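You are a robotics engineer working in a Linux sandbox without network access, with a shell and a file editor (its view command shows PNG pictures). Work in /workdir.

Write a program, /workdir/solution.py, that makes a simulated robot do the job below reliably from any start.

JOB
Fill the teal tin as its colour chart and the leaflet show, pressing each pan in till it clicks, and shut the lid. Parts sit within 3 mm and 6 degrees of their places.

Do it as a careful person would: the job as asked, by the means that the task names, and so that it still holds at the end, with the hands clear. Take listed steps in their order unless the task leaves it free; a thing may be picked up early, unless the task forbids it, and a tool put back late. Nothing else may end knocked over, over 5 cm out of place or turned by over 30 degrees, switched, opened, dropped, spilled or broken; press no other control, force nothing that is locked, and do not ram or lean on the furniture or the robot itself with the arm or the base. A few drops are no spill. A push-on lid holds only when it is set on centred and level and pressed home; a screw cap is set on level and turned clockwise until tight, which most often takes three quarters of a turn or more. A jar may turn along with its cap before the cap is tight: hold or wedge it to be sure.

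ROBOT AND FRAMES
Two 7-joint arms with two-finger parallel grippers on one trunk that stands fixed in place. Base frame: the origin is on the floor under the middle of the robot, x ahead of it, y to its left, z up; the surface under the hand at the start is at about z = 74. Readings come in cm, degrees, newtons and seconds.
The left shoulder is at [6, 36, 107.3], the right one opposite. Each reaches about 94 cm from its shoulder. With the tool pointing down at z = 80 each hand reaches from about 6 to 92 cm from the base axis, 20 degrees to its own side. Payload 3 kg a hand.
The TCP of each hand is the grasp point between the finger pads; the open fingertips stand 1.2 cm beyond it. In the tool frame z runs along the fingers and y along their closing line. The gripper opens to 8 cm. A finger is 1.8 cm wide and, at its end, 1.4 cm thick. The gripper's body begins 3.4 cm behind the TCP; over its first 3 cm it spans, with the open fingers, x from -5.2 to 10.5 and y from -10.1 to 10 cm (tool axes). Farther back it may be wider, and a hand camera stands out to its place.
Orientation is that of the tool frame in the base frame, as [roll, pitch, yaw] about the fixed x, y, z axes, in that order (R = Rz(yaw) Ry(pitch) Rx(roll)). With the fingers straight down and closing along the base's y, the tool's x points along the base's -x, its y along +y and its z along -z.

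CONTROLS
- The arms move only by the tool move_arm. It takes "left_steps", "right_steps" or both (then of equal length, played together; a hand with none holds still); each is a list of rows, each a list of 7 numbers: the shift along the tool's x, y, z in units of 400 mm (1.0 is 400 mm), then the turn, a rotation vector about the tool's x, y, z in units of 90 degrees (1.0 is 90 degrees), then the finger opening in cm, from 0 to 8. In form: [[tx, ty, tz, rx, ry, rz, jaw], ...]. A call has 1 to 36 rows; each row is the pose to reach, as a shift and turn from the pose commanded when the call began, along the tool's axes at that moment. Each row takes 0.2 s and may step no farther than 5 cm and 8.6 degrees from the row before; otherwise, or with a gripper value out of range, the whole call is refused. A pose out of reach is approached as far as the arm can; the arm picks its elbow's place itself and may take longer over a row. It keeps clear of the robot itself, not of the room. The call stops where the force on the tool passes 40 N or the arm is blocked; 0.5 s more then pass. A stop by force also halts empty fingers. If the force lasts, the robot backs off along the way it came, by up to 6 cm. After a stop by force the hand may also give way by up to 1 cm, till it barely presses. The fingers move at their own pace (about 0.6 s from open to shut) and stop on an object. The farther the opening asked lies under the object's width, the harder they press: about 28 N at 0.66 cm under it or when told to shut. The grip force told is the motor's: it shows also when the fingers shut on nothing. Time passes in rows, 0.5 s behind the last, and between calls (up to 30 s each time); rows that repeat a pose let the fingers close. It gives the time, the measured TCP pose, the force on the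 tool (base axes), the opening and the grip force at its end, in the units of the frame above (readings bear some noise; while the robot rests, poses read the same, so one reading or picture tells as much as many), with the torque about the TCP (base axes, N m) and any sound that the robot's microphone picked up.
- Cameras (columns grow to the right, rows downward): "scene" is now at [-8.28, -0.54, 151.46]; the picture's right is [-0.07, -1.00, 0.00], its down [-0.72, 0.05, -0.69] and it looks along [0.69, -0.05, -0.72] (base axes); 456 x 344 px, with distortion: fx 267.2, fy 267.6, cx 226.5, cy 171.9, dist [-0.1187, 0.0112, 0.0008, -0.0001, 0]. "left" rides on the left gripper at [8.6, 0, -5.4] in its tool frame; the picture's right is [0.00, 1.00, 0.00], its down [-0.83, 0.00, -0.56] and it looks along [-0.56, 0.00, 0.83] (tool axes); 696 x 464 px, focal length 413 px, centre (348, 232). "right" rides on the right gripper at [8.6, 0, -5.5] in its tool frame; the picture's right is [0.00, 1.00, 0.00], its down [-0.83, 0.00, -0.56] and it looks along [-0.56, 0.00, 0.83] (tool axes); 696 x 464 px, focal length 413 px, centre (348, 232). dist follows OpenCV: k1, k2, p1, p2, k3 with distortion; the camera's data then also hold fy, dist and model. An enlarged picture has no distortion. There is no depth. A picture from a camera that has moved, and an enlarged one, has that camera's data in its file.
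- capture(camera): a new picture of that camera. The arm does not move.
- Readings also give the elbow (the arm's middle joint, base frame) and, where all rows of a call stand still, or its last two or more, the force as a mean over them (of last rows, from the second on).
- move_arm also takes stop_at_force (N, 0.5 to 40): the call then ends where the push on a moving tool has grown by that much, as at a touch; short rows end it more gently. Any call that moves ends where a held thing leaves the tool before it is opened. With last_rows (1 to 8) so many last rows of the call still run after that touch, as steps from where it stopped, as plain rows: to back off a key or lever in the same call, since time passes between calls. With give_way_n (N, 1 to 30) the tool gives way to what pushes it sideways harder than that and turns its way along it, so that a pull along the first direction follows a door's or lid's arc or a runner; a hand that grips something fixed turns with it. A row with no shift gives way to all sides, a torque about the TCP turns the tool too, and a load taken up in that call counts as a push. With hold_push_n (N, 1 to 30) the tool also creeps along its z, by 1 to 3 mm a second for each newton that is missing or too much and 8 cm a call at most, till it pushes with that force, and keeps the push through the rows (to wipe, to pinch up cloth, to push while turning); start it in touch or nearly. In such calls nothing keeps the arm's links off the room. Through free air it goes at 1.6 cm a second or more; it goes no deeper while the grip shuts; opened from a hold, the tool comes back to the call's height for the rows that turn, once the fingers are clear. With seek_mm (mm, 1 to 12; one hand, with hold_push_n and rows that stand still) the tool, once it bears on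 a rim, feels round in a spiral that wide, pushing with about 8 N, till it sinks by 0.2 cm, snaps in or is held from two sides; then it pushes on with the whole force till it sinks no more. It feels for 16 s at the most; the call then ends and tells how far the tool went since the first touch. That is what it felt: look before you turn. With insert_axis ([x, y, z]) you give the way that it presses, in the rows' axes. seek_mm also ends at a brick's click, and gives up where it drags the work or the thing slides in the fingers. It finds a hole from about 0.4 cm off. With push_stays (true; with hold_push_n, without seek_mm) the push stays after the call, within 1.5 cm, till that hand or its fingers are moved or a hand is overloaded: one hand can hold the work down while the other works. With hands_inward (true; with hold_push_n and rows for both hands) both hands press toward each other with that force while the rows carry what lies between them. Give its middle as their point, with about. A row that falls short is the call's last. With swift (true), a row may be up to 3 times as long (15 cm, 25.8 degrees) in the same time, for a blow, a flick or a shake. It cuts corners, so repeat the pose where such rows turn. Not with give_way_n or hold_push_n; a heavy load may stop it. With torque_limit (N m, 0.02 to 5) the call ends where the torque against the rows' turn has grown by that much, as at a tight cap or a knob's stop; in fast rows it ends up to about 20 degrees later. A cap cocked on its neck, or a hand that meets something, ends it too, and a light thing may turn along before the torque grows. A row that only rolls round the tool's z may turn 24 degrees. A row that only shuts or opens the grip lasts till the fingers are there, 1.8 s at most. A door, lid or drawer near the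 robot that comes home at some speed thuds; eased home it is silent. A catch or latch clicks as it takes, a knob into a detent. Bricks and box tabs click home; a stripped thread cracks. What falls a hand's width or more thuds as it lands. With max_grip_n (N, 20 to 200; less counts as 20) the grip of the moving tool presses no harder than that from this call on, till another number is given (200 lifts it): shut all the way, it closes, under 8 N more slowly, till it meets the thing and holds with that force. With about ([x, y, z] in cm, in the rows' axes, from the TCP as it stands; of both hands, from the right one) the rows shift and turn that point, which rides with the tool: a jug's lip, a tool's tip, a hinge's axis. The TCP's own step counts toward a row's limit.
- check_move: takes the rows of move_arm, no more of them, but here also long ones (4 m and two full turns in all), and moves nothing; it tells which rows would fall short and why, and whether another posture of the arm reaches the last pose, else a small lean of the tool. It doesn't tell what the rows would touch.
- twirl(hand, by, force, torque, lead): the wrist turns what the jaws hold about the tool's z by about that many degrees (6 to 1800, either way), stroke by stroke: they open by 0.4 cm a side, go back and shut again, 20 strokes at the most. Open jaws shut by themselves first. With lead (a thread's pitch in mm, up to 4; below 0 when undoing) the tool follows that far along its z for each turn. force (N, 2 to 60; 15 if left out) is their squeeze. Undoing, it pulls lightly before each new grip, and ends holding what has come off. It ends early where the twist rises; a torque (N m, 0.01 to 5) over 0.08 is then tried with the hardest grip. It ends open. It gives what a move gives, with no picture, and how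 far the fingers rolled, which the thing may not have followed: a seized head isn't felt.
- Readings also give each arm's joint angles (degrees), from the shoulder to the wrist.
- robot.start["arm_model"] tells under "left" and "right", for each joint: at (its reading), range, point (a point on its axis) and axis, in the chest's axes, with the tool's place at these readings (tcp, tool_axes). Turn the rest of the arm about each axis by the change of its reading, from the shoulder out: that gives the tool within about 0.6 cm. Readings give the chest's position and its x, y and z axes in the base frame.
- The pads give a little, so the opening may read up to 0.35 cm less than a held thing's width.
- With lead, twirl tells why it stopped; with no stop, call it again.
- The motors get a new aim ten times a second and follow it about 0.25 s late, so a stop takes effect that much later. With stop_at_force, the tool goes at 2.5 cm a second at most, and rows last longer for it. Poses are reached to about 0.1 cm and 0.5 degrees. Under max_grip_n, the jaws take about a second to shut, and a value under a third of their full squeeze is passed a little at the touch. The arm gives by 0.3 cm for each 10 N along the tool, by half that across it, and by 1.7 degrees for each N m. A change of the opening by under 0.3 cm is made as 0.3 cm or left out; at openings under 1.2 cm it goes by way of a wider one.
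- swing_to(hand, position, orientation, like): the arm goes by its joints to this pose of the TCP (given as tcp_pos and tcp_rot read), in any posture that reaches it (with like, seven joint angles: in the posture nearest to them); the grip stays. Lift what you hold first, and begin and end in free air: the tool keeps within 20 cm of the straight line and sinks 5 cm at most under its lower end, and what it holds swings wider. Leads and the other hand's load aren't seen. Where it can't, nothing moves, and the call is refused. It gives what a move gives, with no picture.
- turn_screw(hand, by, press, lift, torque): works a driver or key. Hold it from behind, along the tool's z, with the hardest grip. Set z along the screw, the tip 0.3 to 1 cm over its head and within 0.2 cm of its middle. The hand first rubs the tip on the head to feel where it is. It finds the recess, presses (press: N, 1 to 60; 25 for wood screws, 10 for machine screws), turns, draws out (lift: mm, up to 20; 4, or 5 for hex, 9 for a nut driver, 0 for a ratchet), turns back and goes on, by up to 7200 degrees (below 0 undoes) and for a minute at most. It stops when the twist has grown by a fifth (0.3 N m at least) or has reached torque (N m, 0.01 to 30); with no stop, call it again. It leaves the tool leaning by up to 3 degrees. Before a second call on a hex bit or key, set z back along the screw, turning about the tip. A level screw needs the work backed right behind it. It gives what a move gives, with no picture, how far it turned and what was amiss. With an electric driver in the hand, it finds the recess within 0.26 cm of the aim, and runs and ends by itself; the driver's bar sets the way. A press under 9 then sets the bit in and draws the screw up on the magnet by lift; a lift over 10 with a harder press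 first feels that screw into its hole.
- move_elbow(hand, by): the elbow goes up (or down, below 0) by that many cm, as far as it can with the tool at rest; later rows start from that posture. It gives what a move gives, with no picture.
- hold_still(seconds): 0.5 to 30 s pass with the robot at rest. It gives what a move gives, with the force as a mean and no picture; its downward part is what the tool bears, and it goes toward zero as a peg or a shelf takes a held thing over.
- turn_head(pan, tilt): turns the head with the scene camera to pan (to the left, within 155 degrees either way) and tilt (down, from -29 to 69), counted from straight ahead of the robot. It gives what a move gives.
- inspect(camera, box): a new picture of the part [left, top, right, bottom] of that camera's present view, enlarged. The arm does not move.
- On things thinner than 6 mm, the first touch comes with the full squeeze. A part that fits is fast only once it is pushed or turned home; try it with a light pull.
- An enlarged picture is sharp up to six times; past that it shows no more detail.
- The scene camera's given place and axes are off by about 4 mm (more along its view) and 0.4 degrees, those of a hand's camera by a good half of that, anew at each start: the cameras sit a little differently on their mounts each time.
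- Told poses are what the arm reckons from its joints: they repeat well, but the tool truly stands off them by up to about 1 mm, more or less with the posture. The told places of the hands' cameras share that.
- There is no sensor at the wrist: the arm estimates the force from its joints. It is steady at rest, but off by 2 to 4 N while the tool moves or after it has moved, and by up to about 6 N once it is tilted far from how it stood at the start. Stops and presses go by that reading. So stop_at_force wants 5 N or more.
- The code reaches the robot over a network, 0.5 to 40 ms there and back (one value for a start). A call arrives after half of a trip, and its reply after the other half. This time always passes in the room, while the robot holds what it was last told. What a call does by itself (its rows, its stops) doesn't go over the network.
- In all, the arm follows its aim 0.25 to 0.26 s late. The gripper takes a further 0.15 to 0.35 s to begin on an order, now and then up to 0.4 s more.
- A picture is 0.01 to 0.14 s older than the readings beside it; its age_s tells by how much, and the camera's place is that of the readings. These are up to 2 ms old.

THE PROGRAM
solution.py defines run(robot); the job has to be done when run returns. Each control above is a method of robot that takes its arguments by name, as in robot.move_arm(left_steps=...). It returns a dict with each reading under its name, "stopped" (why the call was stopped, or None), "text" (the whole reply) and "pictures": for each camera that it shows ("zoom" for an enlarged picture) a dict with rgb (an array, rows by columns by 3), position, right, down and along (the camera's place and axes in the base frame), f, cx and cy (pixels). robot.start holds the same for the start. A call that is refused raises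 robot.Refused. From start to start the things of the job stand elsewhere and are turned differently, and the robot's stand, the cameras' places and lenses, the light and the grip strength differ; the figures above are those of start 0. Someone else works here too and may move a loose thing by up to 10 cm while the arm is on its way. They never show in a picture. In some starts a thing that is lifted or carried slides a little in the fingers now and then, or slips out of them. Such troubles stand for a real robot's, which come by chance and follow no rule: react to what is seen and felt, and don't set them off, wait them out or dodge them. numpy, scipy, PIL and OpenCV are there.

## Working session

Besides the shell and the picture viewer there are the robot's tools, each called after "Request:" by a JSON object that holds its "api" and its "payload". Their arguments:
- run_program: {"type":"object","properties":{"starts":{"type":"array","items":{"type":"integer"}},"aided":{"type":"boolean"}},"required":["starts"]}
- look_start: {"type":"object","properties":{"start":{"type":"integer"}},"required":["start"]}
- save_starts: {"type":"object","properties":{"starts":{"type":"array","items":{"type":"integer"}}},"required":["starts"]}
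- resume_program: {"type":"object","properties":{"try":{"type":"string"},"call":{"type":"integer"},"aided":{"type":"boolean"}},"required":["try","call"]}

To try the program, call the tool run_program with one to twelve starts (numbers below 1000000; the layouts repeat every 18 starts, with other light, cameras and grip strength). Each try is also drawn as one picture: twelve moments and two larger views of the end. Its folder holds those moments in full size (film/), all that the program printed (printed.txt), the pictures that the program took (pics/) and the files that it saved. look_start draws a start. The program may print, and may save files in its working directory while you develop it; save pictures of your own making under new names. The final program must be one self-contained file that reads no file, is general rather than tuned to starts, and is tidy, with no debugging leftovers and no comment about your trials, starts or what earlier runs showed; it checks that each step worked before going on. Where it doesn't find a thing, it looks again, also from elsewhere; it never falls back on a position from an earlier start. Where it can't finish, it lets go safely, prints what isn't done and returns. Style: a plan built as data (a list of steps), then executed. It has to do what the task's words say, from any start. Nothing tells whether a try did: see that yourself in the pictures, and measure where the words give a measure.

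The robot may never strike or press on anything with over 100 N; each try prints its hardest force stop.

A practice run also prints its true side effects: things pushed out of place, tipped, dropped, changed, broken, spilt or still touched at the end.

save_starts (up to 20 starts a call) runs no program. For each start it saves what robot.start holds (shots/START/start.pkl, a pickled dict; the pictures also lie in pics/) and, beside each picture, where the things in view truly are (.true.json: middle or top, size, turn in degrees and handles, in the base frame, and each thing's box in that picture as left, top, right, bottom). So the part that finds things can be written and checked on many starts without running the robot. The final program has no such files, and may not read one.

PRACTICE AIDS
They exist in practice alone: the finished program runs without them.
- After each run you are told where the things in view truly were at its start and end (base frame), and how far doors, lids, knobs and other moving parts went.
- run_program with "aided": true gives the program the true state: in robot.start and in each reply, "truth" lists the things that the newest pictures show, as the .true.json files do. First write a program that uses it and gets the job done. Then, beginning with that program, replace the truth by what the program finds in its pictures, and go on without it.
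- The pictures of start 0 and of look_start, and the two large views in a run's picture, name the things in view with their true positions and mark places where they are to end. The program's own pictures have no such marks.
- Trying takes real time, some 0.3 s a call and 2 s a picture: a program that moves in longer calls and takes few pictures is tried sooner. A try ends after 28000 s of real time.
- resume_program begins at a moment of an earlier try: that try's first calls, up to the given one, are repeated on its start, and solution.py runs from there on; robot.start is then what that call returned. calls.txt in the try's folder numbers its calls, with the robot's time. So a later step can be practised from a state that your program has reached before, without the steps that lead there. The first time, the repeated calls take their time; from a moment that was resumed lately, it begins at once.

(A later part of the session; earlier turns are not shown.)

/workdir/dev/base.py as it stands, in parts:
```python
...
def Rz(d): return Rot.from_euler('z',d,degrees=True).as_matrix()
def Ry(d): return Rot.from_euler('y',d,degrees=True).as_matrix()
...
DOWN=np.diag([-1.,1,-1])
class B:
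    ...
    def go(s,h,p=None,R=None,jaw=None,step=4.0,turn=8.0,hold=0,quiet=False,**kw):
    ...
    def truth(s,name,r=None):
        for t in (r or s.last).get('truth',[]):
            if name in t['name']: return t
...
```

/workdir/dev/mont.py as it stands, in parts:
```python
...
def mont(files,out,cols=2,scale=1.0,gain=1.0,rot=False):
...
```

```bash
cd /workdir; cat src/30_views.py; cat dev/lib.py; cat dev/base.py; cat dev/pr.sh; cat dev/mont.py
```

```text
# ---------------------------------------------------------------- pictures and edge fitting

class View:
    """One picture with its camera; the camera's axes are right, down and along."""

    def __init__(self, picture, mount_error=(0, 0, 0)):
        axes = np.column_stack([picture[k] for k in ("right", "down", "along")])
        u, _, vt = np.linalg.svd(axes)
        self.told = Pose(picture["position"], u @ vt)
        self.camera = self.told.along(mount_error)
        self.eye = self.camera.p
        self.f = np.array([picture["f"], picture.get("fy", picture["f"])], float)
        self.centre = np.array([picture["cx"], picture["cy"]], float)
        self.dist = picture.get("dist")
        self.rgb = np.asarray(picture["rgb"])[..., :3]
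        self.size = np.array(self.rgb.shape[1::-1], float)
        self.hidden = Boxes()
        self._smooth = {}

    def smooth(self, sigma):
        if sigma not in self._smooth:
            self._smooth[sigma] = cv2.GaussianBlur(self.rgb.astype(np.float32), (0, 0), sigma)
        return self._smooth[sigma]

    def project(self, points):
        q = (np.asarray(points, float) - self.eye) @ self.camera.R
        xy = q[..., :2] / np.maximum(q[..., 2:], 1e-3)
        if self.dist is not None:
            r2 = np.minimum((xy * xy).sum(-1, keepdims=True), 2.5)
            xy = xy * (1 + self.dist[0] * r2 + self.dist[1] * r2 * r2)
        return xy * self.f + self.centre

    def rays(self, pixels):
        xy = (np.asarray(pixels, float) - self.centre) / self.f
        return np.concatenate([xy, np.ones_like(xy[..., :1])], -1) @ self.camera.R.T

    def on_level(self, pixels, z):
        rays = self.rays(pixels)
        return self.eye + rays * ((z - self.eye[2]) / np.minimum(rays[..., 2:], -1e-3))

    def scale(self, point):
        """Pixels to the cm at that point."""
        return self.f[0] / max((np.asarray(point) - self.eye) @ self.camera.R[:, 2], 1.0)

    def frames(self, points, border=3.0):
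        uv = self.project(points)
        return ((uv > border) & (uv < self.size - border)).all(-1)

    def sees(self, points, border=3.0):
        points = np.asarray(points, float).reshape(-1, 3)
        return self.frames(points, border) & ~self.hidden.hide(self.eye, points)

    def pixels(self, uv, sigma=0.8):
        """Colours at picture places, given as rows by columns by 2."""
        uv = np.clip(uv - 0.5, -5, 5000).astype(np.float32)
        return cv2.remap(self.smooth(sigma), uv[..., 0], uv[..., 1], cv2.INTER_LINEAR, borderMode=cv2.BORDER_REPLICATE)

    def colours(self, points, sigma=0.8):
        return self.pixels(self.project(points).reshape(1, -1, 2), sigma)[0]


class Edges:
    """Points on a thing's edges, with the way along each edge and the way across it.

    `across` points to the brighter side where `signed` is 1; where it is 0 any change of colour counts.
    """

    def __init__(self, points=(), along=(), across=(), signed=()):
        self.points, self.along, self.across = (np.array(a, float).reshape(-1, 3) for a in (points, along, across))
        self.signed = np.broadcast_to(np.array(signed, float), len(self.points))

    @staticmethod
    def line(a, b, across, signed=1, step=0.15, trim=0.1):
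        a, b = np.array(a, float), np.array(b, float)
        length = np.linalg.norm(b - a)
        t = np.linspace(trim, length - trim, max(2, round(length / step)))[:, None]
        return Edges(a + unit(b - a) * t, [unit(b - a)] * len(t), [across] * len(t), signed)

    @staticmethod
    def ring(corners, bright_outside, **how):
        """The sides of a level polygon whose corners run anticlockwise."""
        sides = zip(corners, np.roll(corners, -1, 0))
        way = 1 if bright_outside else -1
        return sum((Edges.line(a, b, way * unit(np.cross(b - a, UP)), **how) for a, b in sides), Edges())

    def _fields(self):
        return self.points, self.along, self.across, self.signed

    def __add__(self, other):
        return Edges(*(np.concatenate(pair) for pair in zip(self._fields(), other._fields())))

    def __getitem__(self, keep):
        return Edges(*(field[keep] for field in self._fields()))

    def __len__(self):
        return len(self.points)

    def at(self, pose):
        return Edges(pose(self.points), self.along @ pose.R.T, self.across @ pose.R.T, self.signed)


class Trace:
    """Where one picture shows changes of colour near a thing's edges."""

    PEAKS = 3

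    def __init__(self, view, edges, pose, reach):
        world = edges.at(pose)
        seen = view.sees(world.points)
        self.view, self.edges, world = view, edges[seen], world[seen]
        self.scale = view.scale(pose.p)
        if not len(world):
            return
        uv = view.project(world.points)
        along = unit(view.project(world.points + 0.02 * world.along) - uv)
        normal = along[:, ::-1] * (1, -1)
        side = ((view.project(world.points + 0.02 * world.across) - uv) * normal).sum(1, keepdims=True)
        self.normal, self.origin = normal * np.where(side < 0, -1, 1), uv
        half = int(np.clip(reach * self.scale, 3, 70)) + 2
        steps = np.arange(-half, half + 1.0)
        line = uv[:, None] + steps[:, None] * self.normal[:, None]
        spread = np.clip(0.03 * self.scale, 1, 3)
        profile = sum(view.pixels(line + k * spread * along[:, None]) for k in (-2, -1, 0, 1, 2)) / 5
        slope = (profile[:, 2:] - profile[:, :-2]) / 2
        strength = np.sqrt((slope * slope).mean(2))
        brighter = slope @ np.array([0.25, 0.25, 0.5]) > 0
        strength = np.where((world.signed[:, None] > 0) & ~brighter, 0, strength)
        before, here, after = strength[:, :-2], strength[:, 1:-1], strength[:, 2:]
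        peaks = np.where((here >= before) & (here > after), here, 0)
        place = steps[2:-2] + np.clip(0.5 * (before - after) / np.minimum(before - 2 * here + after, -1e-6), -0.5, 0.5)
        best = np.argsort(-peaks, 1)[:, :self.PEAKS]
        self.offset = np.take_along_axis(place, best, 1)
        floor = 0.3 + 2.2 * np.percentile(np.sqrt((slope * slope).mean(2)), 30)
        height = np.take_along_axis(peaks, best, 1)
        self.trust = np.clip(height / floor - 1, 0, 1) * np.sqrt(height / np.maximum(height[:, :1], 1e-6))

    def misfit(self, pose, width):
        """For each edge point: the pixels to the best matching change of colour, and its weight."""
        moved = ((self.view.project(pose(self.edges.points)) - self.origin) * self.normal).sum(1)
        off = self.offset - moved[:, None]
        weight = self.trust / (1 + (off / max(width * self.scale, 0.7)) ** 2) ** 2
        pick = weight.argmax(1)[:, None]
        return np.take_along_axis(off, pick, 1)[:, 0], np.take_along_axis(weight, pick, 1)[:, 0]

    def slopes(self, pose):
        """How each edge point moves across its edge with a shift (cm) and a turn (degrees) of the thing."""
        points = pose(self.edges.points)
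        q = (points - self.view.eye) @ self.view.camera.R
        n = self.normal * self.view.f / q[:, 2:]
        shift = np.column_stack([n, -(n * q[:, :2]).sum(1) / q[:, 2]]) @ self.view.camera.R.T
        return np.hstack([shift, np.radians(np.cross(points - pose.p, shift))])


Fit = namedtuple("Fit", "pose score seen spread")
FREE = (3.0, 3.0, 3.0, 30.0, 30.0, 30.0)
LEVEL = (3.0, 3.0, 3.0, 0.02, 0.02, 30.0)


def fit_edges(edges_of, pose, views, reaches, slack=FREE, tight=0.025):
    """Moves a thing till its edges lie on those of the pictures.

    edges_of(pose, view) gives its edges in its own frame; `reaches` are the ever narrower search widths;
    `slack` tells how far it may plausibly lie off `pose` (shift and turn, base axes).
    The score is the share of its edges that were met within `tight`.
    """
    prior, stiffness = pose, np.diag(1 / np.array(slack) ** 2)
    traces, normal_matrix = [], stiffness
    for reach in reaches:
        traces = [t for t in (Trace(v, edges_of(pose, v), pose, reach) for v in views) if len(t.edges)]
        if not traces:
            return Fit(pose, 0.0, 0, np.array(slack))
        for width in (0.6 * reach, 0.4 * reach, 0.25 * reach, 0.2 * reach):
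            normal_matrix = stiffness.copy()
            pull = stiffness @ np.r_[prior.p - pose.p, rotvec(prior.R @ pose.R.T)]
            for trace in traces:
                off, weight = trace.misfit(pose, width)
                slopes = trace.slopes(pose)
                weight = weight / max(width * trace.scale, 1.0) ** 2
                normal_matrix += slopes.T @ (slopes * weight[:, None])
                pull += slopes.T @ (off * weight)
            step = np.linalg.solve(normal_matrix, pull)
            pose = Pose(pose.p + step[:3], from_rotvec(step[3:]) @ pose.R)
    met = np.concatenate([t.misfit(pose, max(2 * tight, 2.0 / t.scale))[1] for t in traces])
    return Fit(pose, float(np.minimum(1.5 * met, 1).mean()), len(met), np.sqrt(np.diag(np.linalg.inv(normal_matrix))))


import glob,pickle,json,sys,time
for _f in sorted(glob.glob('/workdir/src/*.py')): exec(compile(open(_f).read(),_f,'exec'))
sys.path.insert(0,'/workdir/dev')
from mont import mont
np.set_printoptions(precision=3,suppress=True,linewidth=170)
def loadpic(path):
    d=json.load(open(path[:-4]+'.json')); d['rgb']=cv2.imread(path)[...,::-1].copy(); return d
def draw(view,pts,img=None,col=(0,255,0),gain=1.4):
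    if img is None: img=np.clip(view.rgb[...,::-1]*gain,0,255).astype(np.uint8).copy()
    for u,v in view.project(pts).reshape(-1,2):
        if 0<=u<img.shape[1] and 0<=v<img.shape[0]: cv2.circle(img,(int(u*16-8),int(v*16-8)),14,col,-1,cv2.LINE_AA,4)
    return img
import time, math, pickle
import numpy as np, cv2
from scipy.spatial.transform import Rotation as Rot
def pose_of(r,h):
    return np.array(r[h+'_tcp_pos'],float), Rot.from_euler('xyz',r[h+'_tcp_rot'],degrees=True).as_matrix()
def Rz(d): return Rot.from_euler('z',d,degrees=True).as_matrix()
def Ry(d): return Rot.from_euler('y',d,degrees=True).as_matrix()
def Rx(d): return Rot.from_euler('x',d,degrees=True).as_matrix()
DOWN=np.diag([-1.,1,-1])
class B:
    def __init__(s,robot):
        s.r=robot; s.last=robot.start; s.cmd={h:pose_of(robot.start,h) for h in ('left','right')}
        s.jaw={h:min(8,robot.start[h+'_opening']) for h in ('left','right')}
    def go(s,h,p=None,R=None,jaw=None,step=4.0,turn=8.0,hold=0,quiet=False,**kw):
        p0,R0=s.cmd[h]
        p=p0 if p is None else np.array(p,float); R=R0 if R is None else R
        if jaw is not None: s.jaw[h]=jaw
        d=R0.T@(p-p0); w=Rot.from_matrix(R0.T@R).as_rotvec(degrees=True)
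        n=max(1,math.ceil(np.linalg.norm(d)/step),math.ceil(np.linalg.norm(w)/turn))
        if n+hold>36:
            s.go(h,(p0+p)/2,R0@Rot.from_rotvec(w/2,degrees=True).as_matrix(),step=step,turn=turn,quiet=quiet,**kw)
            return s.go(h,p,R,step=step,turn=turn,hold=hold,quiet=quiet,**kw)
        rows=[[*map(float,d*min(1,(i+1)/n)/40),*map(float,w*min(1,(i+1)/n)/90),float(s.jaw[h])] for i in range(n+hold)]
        t=time.time()
        r=s.r.move_arm(**{h+'_steps':rows},**kw)
        s.last=r
        s.cmd[h]=(p,R)
        if r['stopped'] or kw: s.cmd[h]=pose_of(r,h)
        if not quiet: s.show(h,p,r,time.time()-t,len(rows))
        return r
    def show(s,h,p,r,dt=0,n=0):
        extra=[l for l in r['text'].split('\n') if not l.startswith(('left_','right_','chest','head','clock'))]
        print(h,'aim',np.round(p,2),'at',r[h+'_tcp_pos'],r[h+'_tcp_rot'],'F',r[h+'_contact_force'],'T',r[h+'_torque'],'o',r[h+'_opening'],r[h+'_grip_force'],'j',r[h+'_joint angles'],'t',r['clock'],f'({n} rows {dt:.1f}s)',r['stopped'],extra)
    def truth(s,name,r=None):
        for t in (r or s.last).get('truth',[]):
            if name in t['name']: return t
CAMP=np.array([8.6,0,-5.45]); CAMA=np.array([-0.5615,0,0.8275])
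def proj(pic,P):
    d=np.asarray(P,float)-pic['position']; z=d@pic['along']
    return np.stack([pic['cx']+pic['f']*(d@pic['right'])/z, pic['cy']+pic['f']*(d@pic['down'])/z],-1)
def lookpose(target,R,dist):
    return np.array(target,float)-R@(CAMA*dist+CAMP)
def zoom(robot,cam,pic,P,w):
    u,v=proj(pic,P); h=w*2/3
    u=min(max(u,w/2),696-w/2); v=min(max(v,h/2),464-h/2)
    return robot.inspect(camera=cam,box=[float(u-w/2),float(v-h/2),float(u+w/2),float(v+h/2)])['pictures']['zoom']
d=$(ls -d /workdir/runs/* | tail -${1:-1} | head -1); echo $d; sed -e 's/\["[a-z]* joints allow[^]]*\]"\]//; s/, "[a-z]* joints allow[^]]*\]"//' $d/printed.txt | sed -e 's/ j \[[^]]*\]//; s/([0-9]* rows [0-9.]*s)//' | cut -c1-${2:-330}
import sys,cv2,numpy as np
def mont(files,out,cols=2,scale=1.0,gain=1.0,rot=False):
    ims=[cv2.imread(f) if isinstance(f,str) else f for f in files]
    if rot: ims=[i[::-1,::-1] for i in ims]
    H=max(i.shape[0] for i in ims); W=max(i.shape[1] for i in ims)
    ims=[np.pad(i,((0,H-i.shape[0]),(0,W-i.shape[1]),(0,0))) for i in ims]
    while len(ims)%cols: ims.append(ims[0]*0)
    m=np.vstack([np.hstack(ims[i:i+cols]) for i in range(0,len(ims),cols)])
    m=np.clip(m*gain,0,255).astype(np.uint8)
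    if scale!=1: m=cv2.resize(m,None,fx=scale,fy=scale,interpolation=cv2.INTER_AREA if scale<1 else cv2.INTER_CUBIC)
    cv2.imwrite(out,m)
if __name__=='__main__':
    import argparse
    a=argparse.ArgumentParser(); a.add_argument('files',nargs='+'); a.add_argument('-o',default='/tmp/m.png'); a.add_argument('-c',type=int,default=2); a.add_argument('-s',type=float,default=1); a.add_argument('-g',type=float,default=1.5); a.add_argument('-r',action='store_true')
    a=a.parse_args(); mont(a.files,a.o,a.c,a.s,a.g,a.r)
```

```bash
cd /workdir; python3 dev/mont.py shots/{0,2,3,5,6,15,12,16,7}/pics/000_scene.png -o /tmp/m.png -c 3 -s 1.3 -g 1.3; cat shots/0/pics/000_scene.true.json | python3 -c "
import json,sys
for t in json.load(sys.stdin): print(t)
" | cut -c1-260 | head -40; cat solution.py | tail -40
```

```text
time_s
things
        extra=[l for l in r['text'].split('\n') if not l.startswith(('left_','right_','chest','head','clock'))]
        print(h,'aim',np.round(p,2),'at',r[h+'_tcp_pos'],r[h+'_tcp_rot'],'F',r[h+'_contact_force'],'T',r[h+'_torque'],'o',r[h+'_opening'],r[h+'_grip_force'],'j',r[h+'_joint angles'],'t',r['clock'],f'({n} rows {dt:.1f}s)',r['stopped'],extra)
    def truth(s,name,r=None):
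        for t in (r or s.last).get('truth',[]):
            if name in t['name']: return t
CAMP=np.array([8.6,0,-5.45]); CAMA=np.array([-0.5615,0,0.8275])
def proj(pic,P):
    d=np.asarray(P,float)-pic['position']; z=d@pic['along']
    return np.stack([pic['cx']+pic['f']*(d@pic['right'])/z, pic['cy']+pic['f']*(d@pic['down'])/z],-1)
def lookpose(target,R,dist):
    return np.array(target,float)-R@(CAMA*dist+CAMP)
def zoom(robot,cam,pic,P,w):
    u,v=proj(pic,P); h=w*2/3
    u=min(max(u,w/2),696-w/2); v=min(max(v,h/2),464-h/2)
    return robot.inspect(camera=cam,box=[float(u-w/2),float(v-h/2),float(u+w/2),float(v+h/2)])['pictures']['zoom']
def run(robot):
    b=B(robot); out=[]
    t=b.truth('tin'); C=np.array(t['centre']); yaw=t['yaw']+90
    for h,sg in (('right',-1),('left',1)):
        b.go(h,[45,sg*40,104],DOWN,quiet=True)
    for h,sg in (('right',-1),('left',1)):
        b.go(h,[50,sg*20,102],DOWN,quiet=True)
        for jaw in (8,5,3,1.5):
            b.go(h,jaw=jaw,hold=6,quiet=True); r=robot.hold_still(seconds=1)
            pic=robot.capture(camera=h)['pictures'][h]; out.append(('finger',h,r,pic))
            w=jaw*21+70
            for s in (-1,1):
                u=348+s*(jaw*20+40)
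                out.append(('fingerz',h,r,robot.inspect(camera=h,box=[u-105,324,u+105,464])['pictures']['zoom']))
        b.go(h,jaw=8,hold=3,quiet=True)
        for dy,pitch,dist in [(0,0,28),(0,20,30),(0,-25,30),(-sg*45,0,32),(-sg*90,0,34),(-sg*90,-20,34),(0,0,36),(sg*45,0,34),(sg*80,10,36)]:
            R=Rz(yaw+dy)@Ry(pitch)@DOWN
            r=b.go(h,lookpose(C,R,dist),R,hold=2)
            if 'out of reach' in r['text']: b.cmd[h]=pose_of(r,h)
            r=robot.hold_still(seconds=1)
            pic=robot.capture(camera=h)['pictures'][h]
            out.append(('tin',h,r,zoom(robot,h,pic,C,420*28/dist)))
        b.go(h,[50,sg*20,102],DOWN,quiet=True)
        b.go(h,[45,sg*40,104],DOWN,quiet=True)
    pickle.dump((t,out),open('calib.pkl','wb'))
```

View /tmp/m.png

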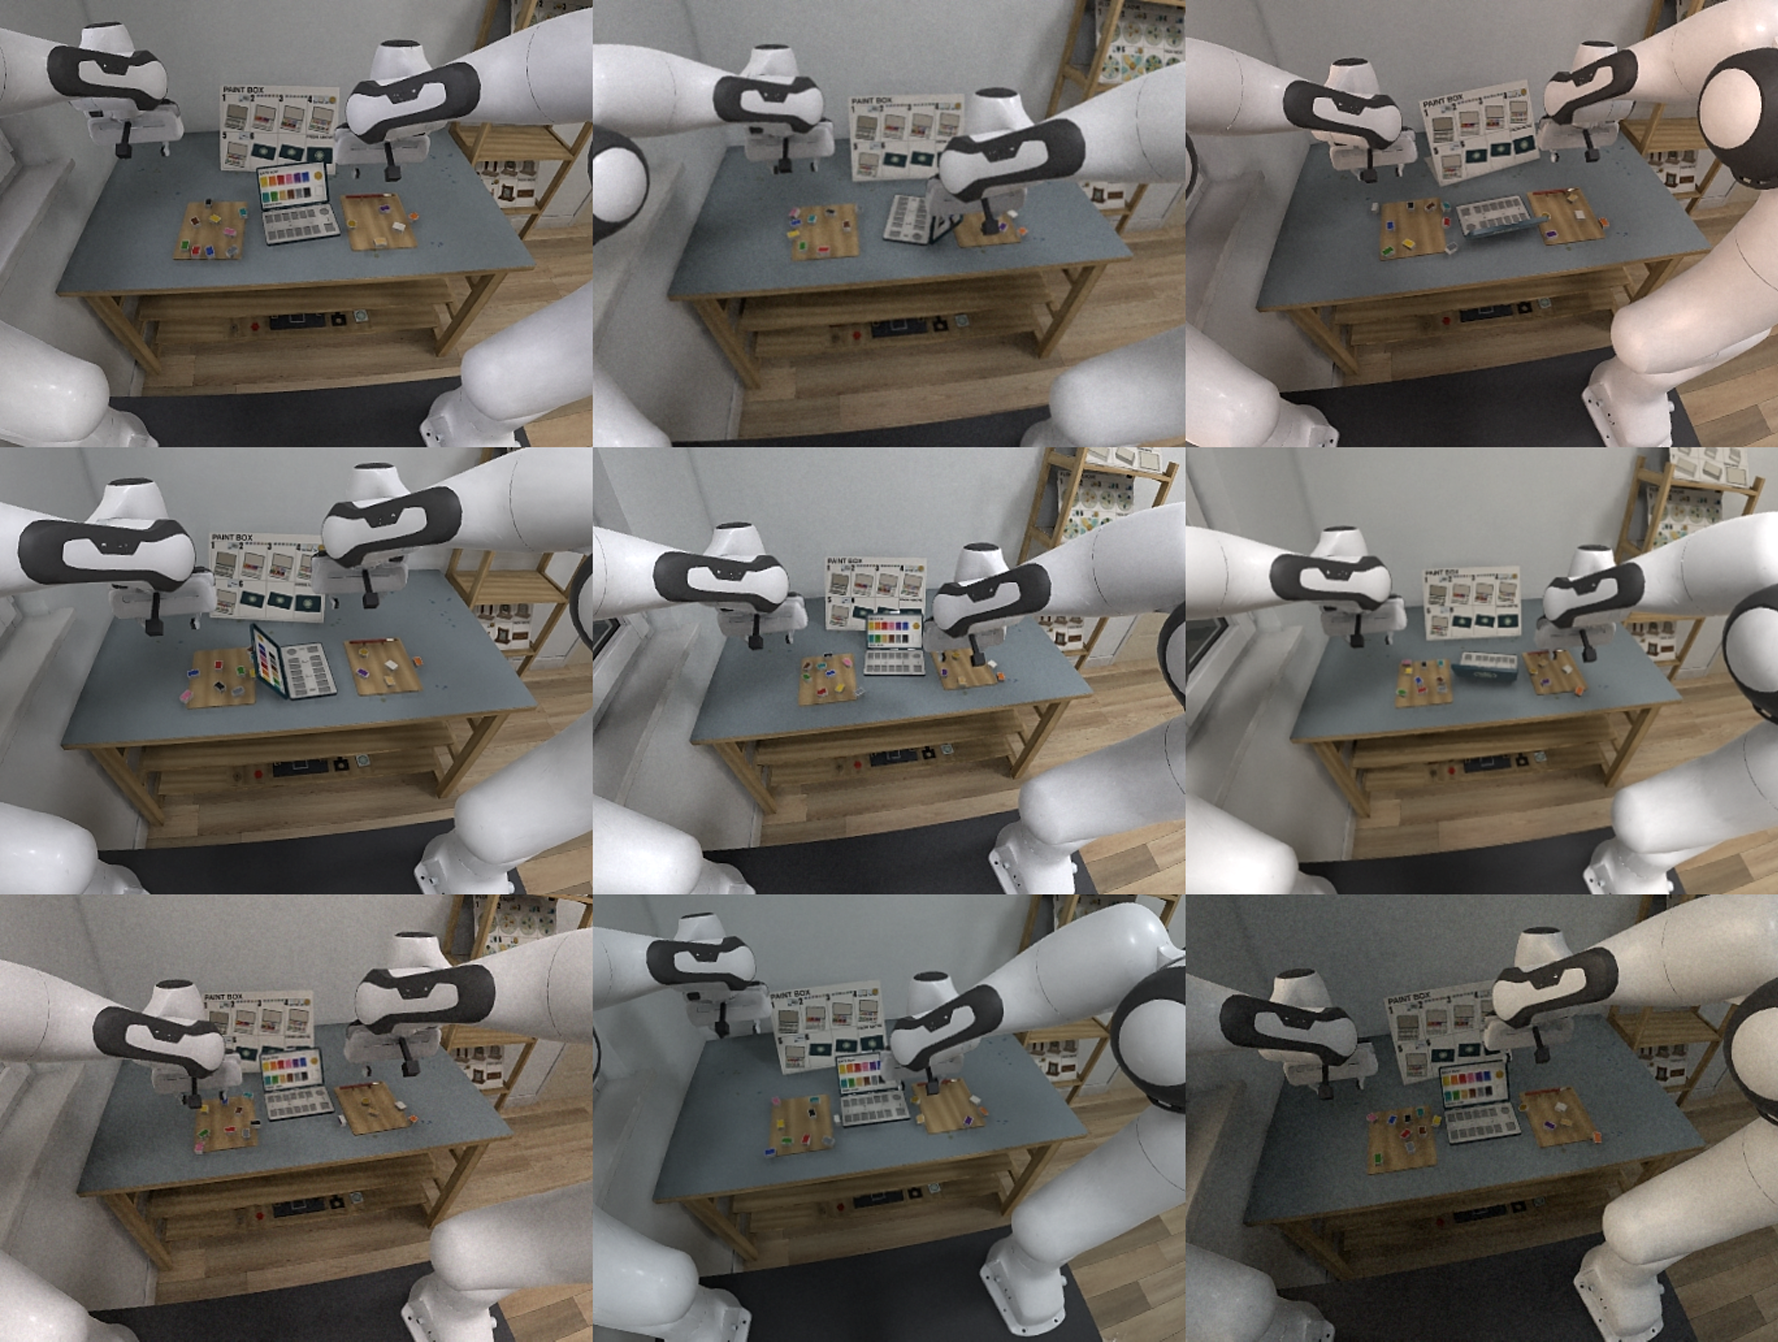

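```bash
cd /workdir; python3 - <<'E'
import json,pickle
d=json.load(open('shots/0/pics/000_scene.true.json'))
for t in d['things']: print({k:v for k,v in t.items() if k not in('box',)})
s=pickle.load(open('shots/0/start.pkl','rb'))
print(s.keys())
print(json.dumps(s['arm_model'])[:2500])
E
```

```text
{'name': 'teal tin', 'centre': [66.1, -6.3, 74.8], 'size': [22.6, 14.0, 1.6], 'yaw': -83.0, 'tilt': 0, 'foot_top_z': [74.0, 75.6]}
{'name': 'white eraser', 'centre': [61.5, -36.1, 75.4], 'size': [2.8, 3.4, 1.6], 'yaw': 149.0, 'tilt': 0, 'foot_top_z': [74.6, 76.2]}
{'name': 'travel brush', 'centre': [75.6, -30.5, 76.2], 'size': [17.0, 1.0, 1.0], 'yaw': -90.0, 'tilt': 9, 'foot_top_z': [75.6, 76.8]}
{'name': 'large green pan', 'centre': [58.2, 27.8, 75.4], 'size': [2.2, 3.4, 1.6], 'yaw': -89.0, 'tilt': 0, 'foot_top_z': [74.6, 76.2]}
{'name': 'large red pan', 'centre': [55.9, 24.4, 75.4], 'size': [2.2, 3.4, 1.6], 'yaw': -93.0, 'tilt': 0, 'foot_top_z': [74.6, 76.2]}
{'name': 'large grey pan', 'centre': [55.4, 13.9, 75.4], 'size': [2.2, 3.4, 1.6], 'yaw': -136.0, 'tilt': 0, 'foot_top_z': [74.6, 76.2]}
{'name': 'large blue pan', 'centre': [55.5, 20.3, 75.4], 'size': [2.2, 3.4, 1.6], 'yaw': -72.0, 'tilt': 0, 'foot_top_z': [74.6, 76.2]}
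{'name': 'large yellow pan', 'centre': [68.6, 20.0, 75.4], 'size': [2.2, 3.4, 1.6], 'yaw': 144.0, 'tilt': 0, 'foot_top_z': [74.6, 76.2]}
{'name': 'large brown pan', 'centre': [67.9, 26.3, 75.4], 'size': [2.2, 3.4, 1.6], 'yaw': 121.0, 'tilt': 0, 'foot_top_z': [74.6, 76.2]}
{'name': 'large pink pan', 'centre': [62.7, 15.1, 75.4], 'size': [2.2, 3.4, 1.6], 'yaw': -23.0, 'tilt': 0, 'foot_top_z': [74.6, 76.2]}
{'name': 'large black pan', 'centre': [76.4, 23.0, 75.4], 'size': [2.2, 3.4, 1.6], 'yaw': -91.0, 'tilt': 0, 'foot_top_z': [74.6, 76.2]}
{'name': 'large teal pan', 'centre': [70.9, 11.4, 75.4], 'size': [2.2, 3.4, 1.6], 'yaw': -77.0, 'tilt': 0, 'foot_top_z': [74.6, 76.2]}
{'name': 'large purple pan', 'centre': [69.5, -33.7, 75.4], 'size': [2.2, 3.4, 1.6], 'yaw': -167.0, 'tilt': 0, 'foot_top_z': [74.6, 76.2]}
{'name': 'large beige pan', 'centre': [55.9, -29.0, 75.4], 'size': [2.2, 3.4, 1.6], 'yaw': 6.0, 'tilt': 0, 'foot_top_z': [74.6, 76.2]}
{'name': 'large orange pan', 'centre': [65.7, -42.1, 75.1], 'size': [2.2, 3.4, 1.6], 'yaw': 37.0, 'tilt': 10, 'foot_top_z': [74.0, 76.3]}
{'name': 'round gold pan', 'centre': [63.5, -21.9, 75.4], 'size': [3.0, 3.0, 1.6], 'yaw': -114.0, 'tilt': 0, 'foot_top_z': [74.6, 76.2]}
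dict_keys(['stopped', 'text', 'clock', 'left_tcp_pos', 'left_tcp_rot', 'left_contact_force', 'left_torque', 'left_opening', 'left_grip_force', 'left_joint angles', 'left_elbow', 'right_tcp_pos', 'right_tcp_rot', 'right_contact_force', 'right_torque', 'right_opening', 'right_grip_force', 'right_joint angles', 'right_elbow', 'chest position', 'chest axes', 'head pan, tilt', 'pictures', 'arm_model'])
{"left": {"at": [5.64, -1.39, 0.3, 119.63, -0.03, 61.82, 5.93], "range": [[-164.0, 164.0], [-99.0, 99.0], [-164.0, 164.0], [6.0, 174.0], [-164.0, 164.0], [-33.0, 179.0], [-209.0, 119.0]], "point": [[6.0, 36.0, 0.0], [6.0, 36.0, 0.0], [5.24, 36.08, 31.59], [13.44, 35.22, 31.79], [50.97, 31.32, 20.89], [50.97, 31.32, 20.89], [59.71, 30.42, 10.18]], "axis": [[0.0, 0.0, -1.0], [0.0982, 0.9952, 0.0], [0.0241, -0.0024, -0.9997], [0.1034, 0.9946, 0.0001], [-0.8762, 0.091, 0.4732], [0.1036, 0.9946, 0.0006], [0.0011, -0.0007, 1.0]], "slides": [false, false, false, false, false, false, false], "tcp": [59.7, 30.42, 0.18], "tool_axes": [[-1.0, 0.0004, 0.0011], [0.0004, 1.0, 0.0007], [-0.0011, 0.0007, -1.0]]}, "right": {"at": [10.2, -8.81, 5.84, 133.34, 1.09, 55.44, 15.35], "range": [[-164.0, 164.0], [-99.0, 99.0], [-164.0, 164.0], [6.0, 174.0], [-164.0, 164.0], [-33.0, 179.0], [-209.0, 119.0]], "point": [[6.0, -36.0, 0.0], [6.0, -36.0, 0.0], [1.24, -36.86, 31.23], [9.07, -34.59, 32.48], [44.03, -24.83, 17.49], [44.03, -24.83, 17.49], [52.52, -22.5, 6.78]], "axis": [[0.0, 0.0, 1.0], [-0.1771, 0.9842, 0.0], [-0.1507, -0.0271, 0.9882], [-0.2752, 0.9613, -0.0156], [0.794, 0.2181, -0.5675], [-0.2648, 0.9643, 0.0], [-0.0002, 0.0, -1.0]], "slides": [false, false, false, false, false, false, false], "tcp": [52.51, -22.5, -3.22], "tool_axes": [[-1.0, -0.0002, 0.0002], [-0.0002, 1.0, 0.0], [-0.0002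, 0.0, -1.0]]}}
```

```bash
cd /workdir; python3 - <<'E'
import json,pickle
for s in range(18):
    T={}
    for c in ('scene','left','right'):
        for t in json.load(open(f'shots/{s}/pics/000_{c}.true.json'))['things']: T[t['name']]=t
    o=[]
    for n,t in T.items():
        if any(k in n for k in ('tin','leaflet','board','lid','table','brush')):
            o.append(f"{n[:12]}:{t.get('centre')},{t.get('yaw')}")
    print(s,' '.join(o).replace(', ',','))
E
```

```text
0 teal tin:[66.1,-6.3,74.8],-83.0 travel brush:[75.6,-30.5,76.2],-90.0
1 teal tin:[56.6,-0.7,74.8],-92.0 travel brush:[64.9,-25.8,76.2],-95.0
2 teal tin:[78.9,-17.7,74.8],163.0 travel brush:[85.6,-40.5,76.2],-90.0
3 teal tin:[64.2,-17.1,74.8],96.0 travel brush:[70.6,-40.5,76.2],-90.0
4 teal tin:[62.3,-4.2,74.8],-89.0 travel brush:[70.6,-30.5,76.2],-90.0
5 teal tin:[66.2,-11.7,74.8],4.0 travel brush:[75.6,-35.5,76.2],-90.0
6 teal tin:[75.6,-15.6,74.8],-99.0 travel brush:[80.6,-40.5,76.2],-90.0
7 teal tin:[57.3,-15.5,74.8],-90.0 travel brush:[65.6,-40.5,76.2],-90.0
8 teal tin:[67.3,-5.5,74.8],-90.0 travel brush:[75.6,-30.5,76.2],-90.0
9 teal tin:[62.3,-10.5,74.8],-90.0 travel brush:[67.8,-34.4,76.2],-87.0
10 teal tin:[70.0,-6.5,74.8],-97.0 travel brush:[75.6,-30.5,76.2],-90.0
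11 teal tin:[69.7,-15.6,74.8],-94.0 travel brush:[75.6,-40.5,76.2],-90.0
12 teal tin:[76.3,-15.9,74.8],-88.0 travel brush:[80.0,-39.8,76.2],-88.0
13 teal tin:[75.0,-1.9,74.8],-92.0 travel brush:[80.6,-25.5,76.2],-90.0
14 teal tin:[57.3,-15.5,74.8],-90.0 travel brush:[65.3,-41.3,76.2],-94.0
15 teal tin:[82.6,-15.7,74.8],76.0 travel brush:[85.6,-40.5,76.2],-90.0
16 teal tin:[63.6,-10.4,74.8],-91.0 travel brush:[70.6,-35.5,76.2],-90.0
17 teal tin:[62.3,-5.5,74.8],-90.0 travel brush:[70.6,-30.5,76.2],-90.0
```

```bash
cd /workdir; python3 - <<'E'
exec(open('dev/lib.py').read())
S=pickle.load(open('runs/004_start0/survey.pkl','rb'))
print([(i,t,h) for i,(t,h,r,p) in enumerate(S)])
ims=[p['rgb'][...,::-1] for t,h,r,p in S if t[0] in 'fghij']
mont(ims[:9],'/tmp/m.png',3,0.9,1.3)
E
ls runs/005_start0/pics | head -5; ls runs/003_start0 runs/002_start0
```

```text
[(0, 'a', 'right'), (1, 'az', 'right'), (2, 'az', 'right'), (3, 'az', 'right'), (4, 'az', 'right'), (5, 'az', 'right'), (6, 'az', 'right'), (7, 'b', 'right'), (8, 'bz', 'right'), (9, 'bz', 'right'), (10, 'bz', 'right'), (11, 'bz', 'right'), (12, 'bz', 'right'), (13, 'bz', 'right'), (14, 'c', 'right'), (15, 'cz', 'right'), (16, 'cz', 'right'), (17, 'cz', 'right'), (18, 'cz', 'right'), (19, 'cz', 'right'), (20, 'cz', 'right'), (21, 'cz', 'right'), (22, 'd', 'right'), (23, 'dz', 'right'), (24, 'dz', 'right'), (25, 'dz', 'right'), (26, 'dz', 'right'), (27, 'e', 'right'), (28, 'ez', 'right'), (29, 'ez', 'right'), (30, 'ez', 'right'), (31, 'ez', 'right'), (32, 'f', 'right'), (33, 'fz', 'right'), (34, 'fz', 'right'), (35, 'fz', 'right'), (36, 'g', 'right'), (37, 'gz', 'right'), (38, 'gz', 'right'), (39, 'gz', 'right'), (40, 'h', 'right'), (41, 'hz', 'right'), (42, 'i', 'right'), (43, 'iz', 'right'), (44, 'j', 'right'), (45, 'jz',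 'right'), (46, 'jz', 'right'), (47, 'k', 'left'), (48, 'kz', 'left'), (49, 'kz', 'left'), (50, 'l', 'left'), (51, 'lz', 'left'), (52, 'lz', 'left')]
000_left.json
000_left.png
000_right.json
000_right.png
000_scene.json
runs/002_start0:
calls.txt
film
film.png
pics
printed.txt
solution.py

runs/003_start0:
calls.txt
film
film.png
pics
printed.txt
solution.py
```

View /tmp/m.png

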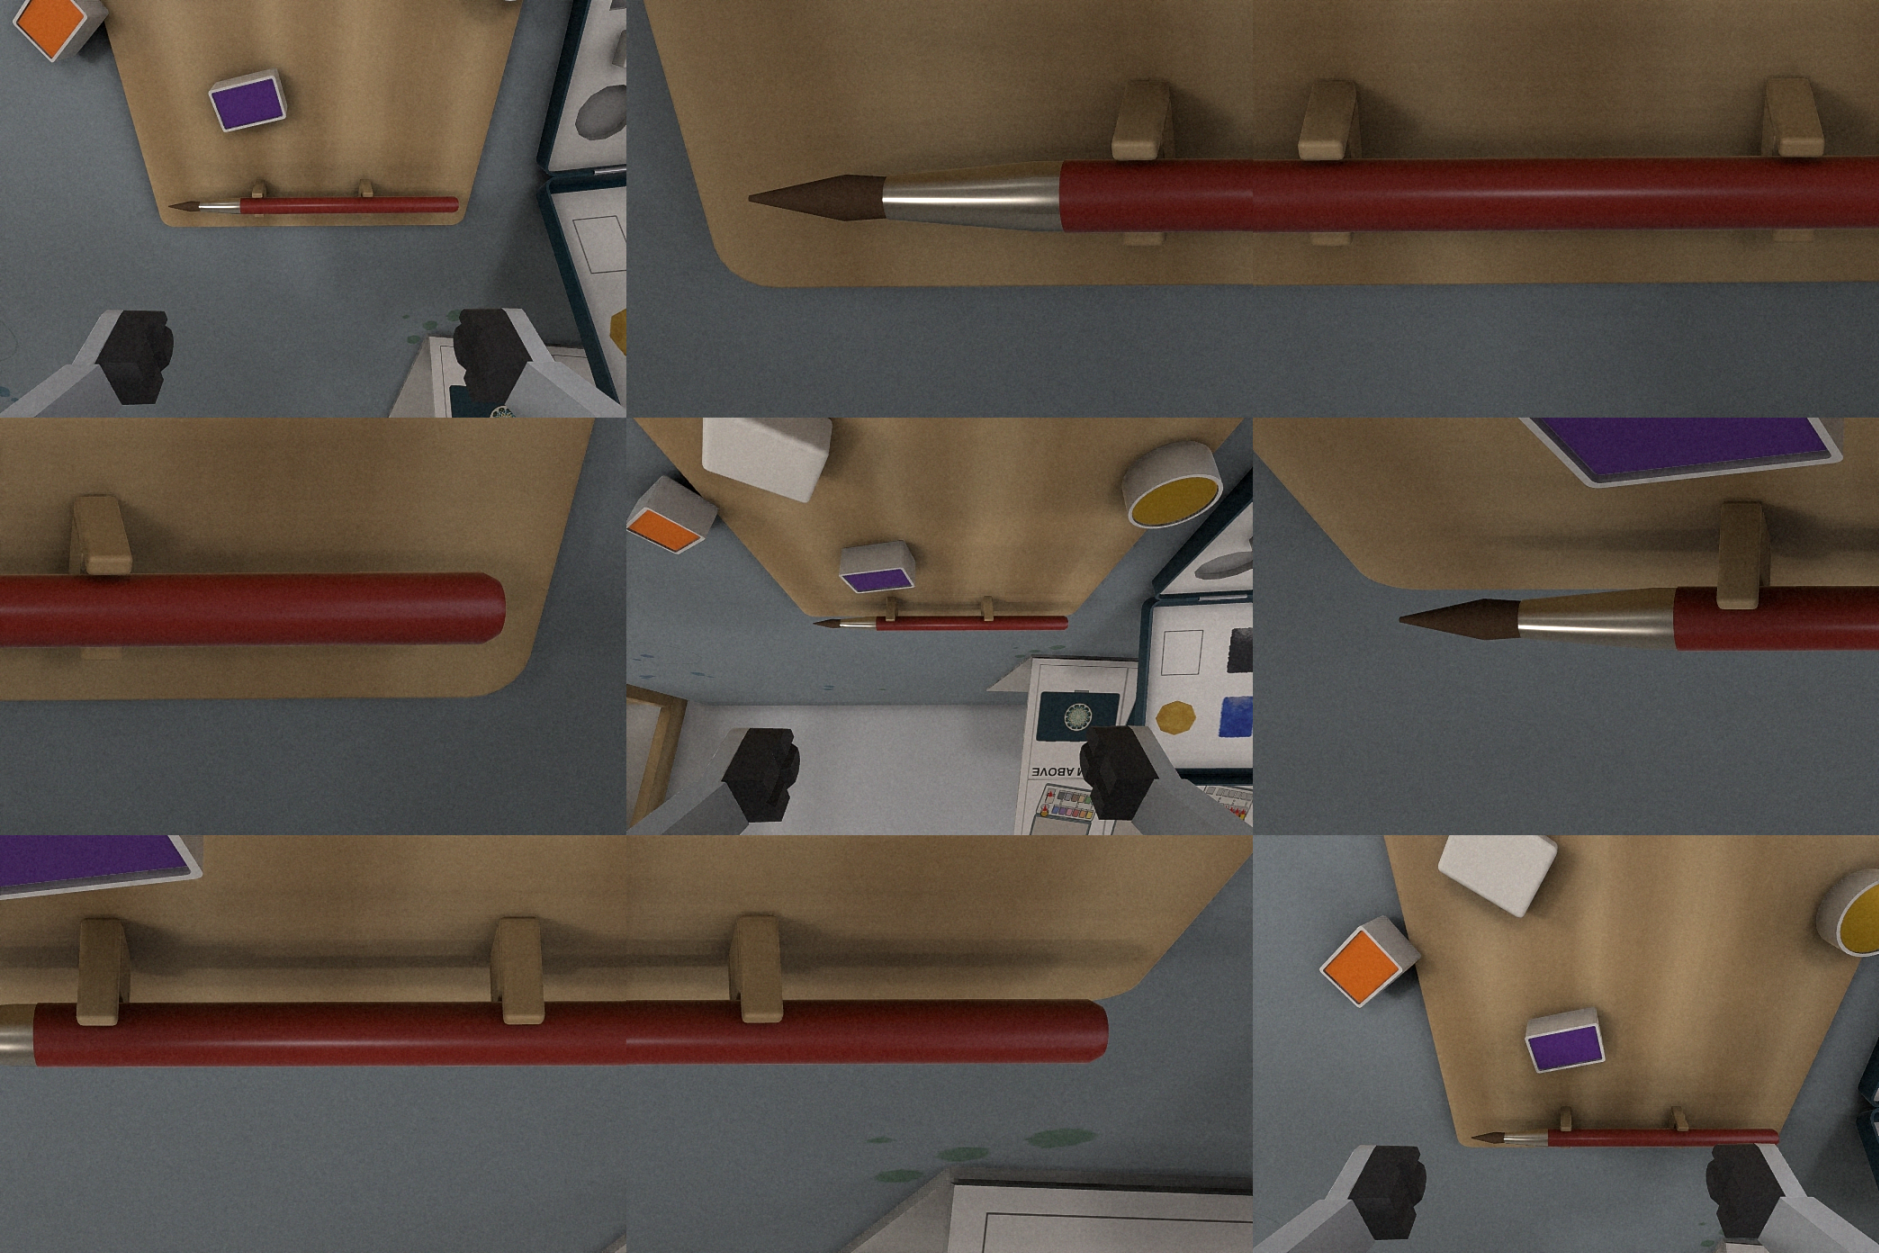

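```bash
cd /workdir; cat > /tmp/e.py <<'E'
def run(robot):
    b=B(robot); h='right'; out=[]
    def T(name):
        r=robot.capture(camera=h); 
        t=b.truth(name,r)
        if t is None:
            r=robot.capture(camera='scene'); t=b.truth(name,r)
        return t
    def snap(tag):
        r=robot.capture(camera=h); pic=r['pictures'][h]; out.append((tag,h,b.last,pic))
        z=robot.inspect(camera=h,box=[348-150,264,348+150,464])['pictures']['zoom']; out.append((tag+'z',h,b.last,z))
    b.go('left',[45,42,104],DOWN,quiet=True)
    t=b.truth('tin',robot.start); C=np.array(t['centre']); yaw=t['yaw']; Rt=Rz(yaw)
    W=lambda u,v,z: np.array([*(C+Rt@[u,v,0])[:2],z])
    # eraser
    for name,well,g in (('eraser',(8.5,-3.5),0.45),('gold',(8.5,3.5),0.45)):
        e=b.truth(name,robot.start); P=np.array(e['centre'])
        psi=(e['yaw']+90+90)%180-90 if name=='eraser' else 0
        R=Rz(psi)@DOWN
        b.go(h,P+[0,0,10],R,jaw=5,quiet=True); e=T(name); P=np.array(e['centre'])
        b.go(h,[P[0],P[1],76.2-g+1.2],R,hold=2,quiet=True); b.go(h,jaw=0,hold=6)
        b.go(h,[P[0],P[1],80],R,quiet=True); snap(name+'held')
        t=T('tin'); C=np.array(t['centre']); Rt=Rz(t['yaw']); R=Rz(t['yaw']+90)@DOWN
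        b.go(h,W(*well,80),R,hold=2,quiet=True); e=T(name); print(e,t)
        b.go(h,W(*well,77.8),R,hold=2,quiet=True); snap(name+'over')
        b.go(h,W(*well,76.85),R,step=0.3,hold=3,stop_at_force=8); snap(name+'in')
        b.go(h,jaw=3.8,hold=4,quiet=True); b.go(h,W(*well,78.5),R,quiet=True); print(T(name)); snap(name+'rel')
        b.go(h,jaw=0,hold=4,quiet=True)
        b.go(h,W(*well,76.0),R,step=0.2,stop_at_force=25)
        b.go(h,W(*well,81),R,quiet=True); print(T(name)); snap(name+'done')
    e=b.truth('brush',robot.start); P=np.array(e['centre']); R=Rz(90)@DOWN
    b.go(h,P+[0,0,10],R,jaw=3,quiet=True)
    b.go(h,P+[0,0,1.2-0.25],R,hold=2,quiet=True); snap('brushpre'); b.go(h,jaw=0,hold=6)
    b.go(h,P+[0,0,5],R,quiet=True); print(T('brush')); snap('brushheld')
    t=T('tin'); C=np.array(t['centre']); Rt=Rz(t['yaw']); R=Rz(t['yaw']+180)@DOWN
    b.go(h,W(0,0,81),R,quiet=True)
    b.go(h,W(0,0,77.15),R,step=0.3,hold=2,stop_at_force=8); print(T('brush')); snap('brushin')
    b.go(h,jaw=1.8,hold=5); b.go(h,W(0,0,80),R,quiet=True); print(T('brush')); snap('brushrel')
    b.go(h,jaw=0,hold=4,quiet=True); b.go(h,W(0,0,76.0),R,step=0.2,stop_at_force=20)
    b.go(h,W(0,0,80),R,quiet=True); print(T('brush')); snap('brushdone')
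    R=Rz(t['yaw']+90)@DOWN
    b.go(h,W(0,0,95),R,quiet=True); snap('all')
    R=Rz(t['yaw']+90)@Ry(-20)@DOWN
    def L(a,r,o): return W(5,7+r*math.cos(math.radians(180-a))+o*math.sin(math.radians(180-a))*1,75.2+r*math.sin(math.radians(a))-o*math.cos(math.radians(180-a)))
    b.go(h,W(5,18,92),R); b.go(h,W(5,18,86),R,step=1,stop_at_force=8)
    for a in (120,110,100,90,80,70,60):
        b.go(h,L(a,13,2.5),R,step=0.5,hold=2,stop_at_force=12)
        pic=robot.inspect(camera='scene',box=[190,100,330,206])['pictures']['zoom']; out.append((f'lid{a}','scene',b.last,pic))
    pickle.dump(out,open('out.pkl','wb'))
E
cat dev/base.py /tmp/e.py > solution.py
```

```text
(no output)
```

Request:
{"api": "run_program", "payload": {"starts": [0], "aided": true}}

```text
start 0: the program ran to its end; ended at 85 s after 100 calls; force stops 0; side effects: none; picture: runs/007_start0/film.png
truly, at the start (base frame, cm): teal tin middle [66.1, -6.3, 74.8], turned -83.0 degrees; white eraser middle [61.5, -36.1, 75.4], turned 149.0 degrees; travel brush middle [75.6, -30.5, 76.2], turned -90.0 degrees; large green pan middle [58.2, 27.8, 75.4], turned -89.0 degrees; large red pan middle [55.9, 24.4, 75.4], turned -93.0 degrees; large grey pan middle [55.4, 13.9, 75.4], turned -136.0 degrees; large blue pan middle [55.5, 20.3, 75.4], turned -72.0 degrees; large yellow pan middle [68.6, 20.0, 75.4], turned 144.0 degrees; large brown pan middle [67.9, 26.3, 75.4], turned 121.0 degrees; large pink pan middle [62.7, 15.1, 75.4], turned -23.0 degrees; large black pan middle [76.4, 23.0, 75.4], turned -91.0 degrees; large teal pan middle [70.9, 11.4, 75.4], turned -77.0 degrees; large purple pan middle [69.5, -33.7, 75.4], turned -167.0 degrees; large beige pan middle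 [55.9, -29.0, 75.4], turned 6.0 degrees; large orange pan middle [65.7, -42.1, 75.1], turned 37.0 degrees; round gold pan middle [63.5, -21.9, 75.4], turned -114.0 degrees
truly, at the end (base frame, cm): teal tin middle [64.5, -6.2, 74.8], turned -84.0 degrees; white eraser middle [61.8, -15.0, 75.1], turned 95.0 degrees; travel brush middle [64.5, -6.2, 75.5], turned -84.0 degrees; large green pan middle [58.2, 27.8, 75.4], turned -89.0 degrees; large red pan middle [55.9, 24.4, 75.4], turned -93.0 degrees; large grey pan middle [55.4, 13.9, 75.4], turned -136.0 degrees; large blue pan middle [55.5, 20.3, 75.4], turned -72.0 degrees; large yellow pan middle [68.6, 20.0, 75.4], turned 144.0 degrees; large brown pan middle [67.9, 26.3, 75.4], turned 121.0 degrees; large pink pan middle [62.7, 15.1, 75.4], turned -23.0 degrees; large black pan middle [76.4, 23.0, 75.4], turned -91.0 degrees; large teal pan middle [70.9, 11.4, 75.4], turned -77.0 degrees; large purple pan middle [69.4, -33.7, 75.4], turned -167.0 degrees; large beige pan middle [55.8, -29.0, 75.4], turned 6.0 degrees; large orange pan middle [65.6, -42.1, 75.1], turned 38.0 degrees; round gold pan middle [68.8, -14.3, 75.1], turned -109.0 degrees
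1.0], 'yaw': -83.0, 'tilt': 34, 'foot_top_z': [74.8, 76.2]}
right aim [84.78 -9.07 92.  ] at [84.77, -9.06, 91.82] [179.7, 19.4, -172.9] F [-1.1, -1.2, 0.1] T [0.0, -0.03, 0.1] o 0.0 21.8 j [22.1, 54.0, -4.3, 64.0, -0.8, 43.0, 13.5] t 69.0 (5 rows 0.5s) None ["right joints allow a turn about the tool's z of: [120.0, -240.0]"]
right aim [84.78 -9.07 86.  ] at [84.74, -9.09, 85.82] [179.7, 19.5, -172.9] F [0.0, -1.7, 1.2] T [0.01, 0.14, 0.17] o 0.0 22.3 j [22.0, 59.4, -4.2, 63.5, -0.9, 38.1, 14.0] t 71.9 (6 rows 1.0s) None ["right joints allow a turn about the tool's z of: [120.0, -240.0]"]
right aim [82.46 -9.35 85.21] at [82.47, -9.36, 85.17] [-179.9, 20.0, -172.8] F [0.0, -1.2, 0.5] T [0.04, 0.07, 0.18] o 0.0 22.7 j [23.2, 54.5, -4.9, 73.8, -1.5, 32.3, 15.1] t 73.8 (7 rows 0.9s) None ["right joints allow a turn about the tool's z of: [120.0, -250.0]"]
right aim [80.6  -9.58 86.56] at [80.61, -9.58, 86.56] [-179.9, 20.0, -172.9] F [2.0, -2.0, 0.8] T [0.08, 0.36, 0.06] o 0.0 21.7 j [24.0, 49.4, -5.2, 81.0, -1.9, 30.3, 15.6] t 75.8 (7 rows 1.0s) None ["right joints allow a turn about the tool's z of: [120.0, -250.0]"]
right aim [78.54 -9.83 87.57] at [78.49, -9.76, 87.59] [-180.0, 20.1, -173.4] F [1.1, -0.4, 0.4] T [-0.01, 0.2, 0.16] o 0.0 22.0 j [25.2, 44.7, -5.9, 88.1, -2.2, 28.0, 16.9] t 77.7 (7 rows 1.1s) None ["right joints allow a turn about the tool's z of: [130.0, -250.0]"]
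right aim [ 76.34 -10.1   88.2 ] at [76.33, -10.19, 88.18] [-180.0, 20.1, -172.9] F [1.4, -0.6, 0.0] T [-0.08, 0.33, 0.15] o 0.0 22.1 j [25.7, 40.5, -6.0, 94.7, -2.6, 25.6, 17.0] t 79.6 (7 rows 0.9s) None ["right joints allow a turn about the tool's z of: [130.0, -260.0]"]
right aim [ 74.06 -10.38  88.44] at [74.1, -10.39, 88.46] [-180.0, 20.1, -172.9] F [0.9, -0.2, 1.3] T [-0.14, 0.23, 0.27] o 0.0 21.6 j [26.9, 36.9, -6.5, 100.7, -3.2, 23.2, 18.0] t 81.5 (7 rows 0.8s) None ["right joints allow a turn about the tool's z of: [130.0, -260.0]"]
right aim [ 71.78 -10.67  88.27] at [71.8, -10.63, 88.25] [-180.0, 20.1, -172.9] F [1.8, -0.8, -0.4] T [-0.05, 0.25, 0.18] o 0.0 22.2 j [28.0, 33.9, -7.1, 106.4, -3.9, 20.6, 19.1] t 83.4 (7 rows 1.0s) None ["right joints allow a turn about the tool's z of: [140.0, -260.0]"]
right aim [ 69.55 -10.94  87.71] at [69.57, -10.95, 87.78] [179.9, 19.6, -173.0] F [2.1, -2.2, -0.8] T [0.08, 0.23, 0.24] o 0.0 21.9 j [28.9, 31.5, -7.4, 111.4, -4.2, 18.5, 19.9] t 85.3 (7 rows 0.9s) None ["right joints allow a turn about the tool's z of: [140.0, -260.0]"]
```

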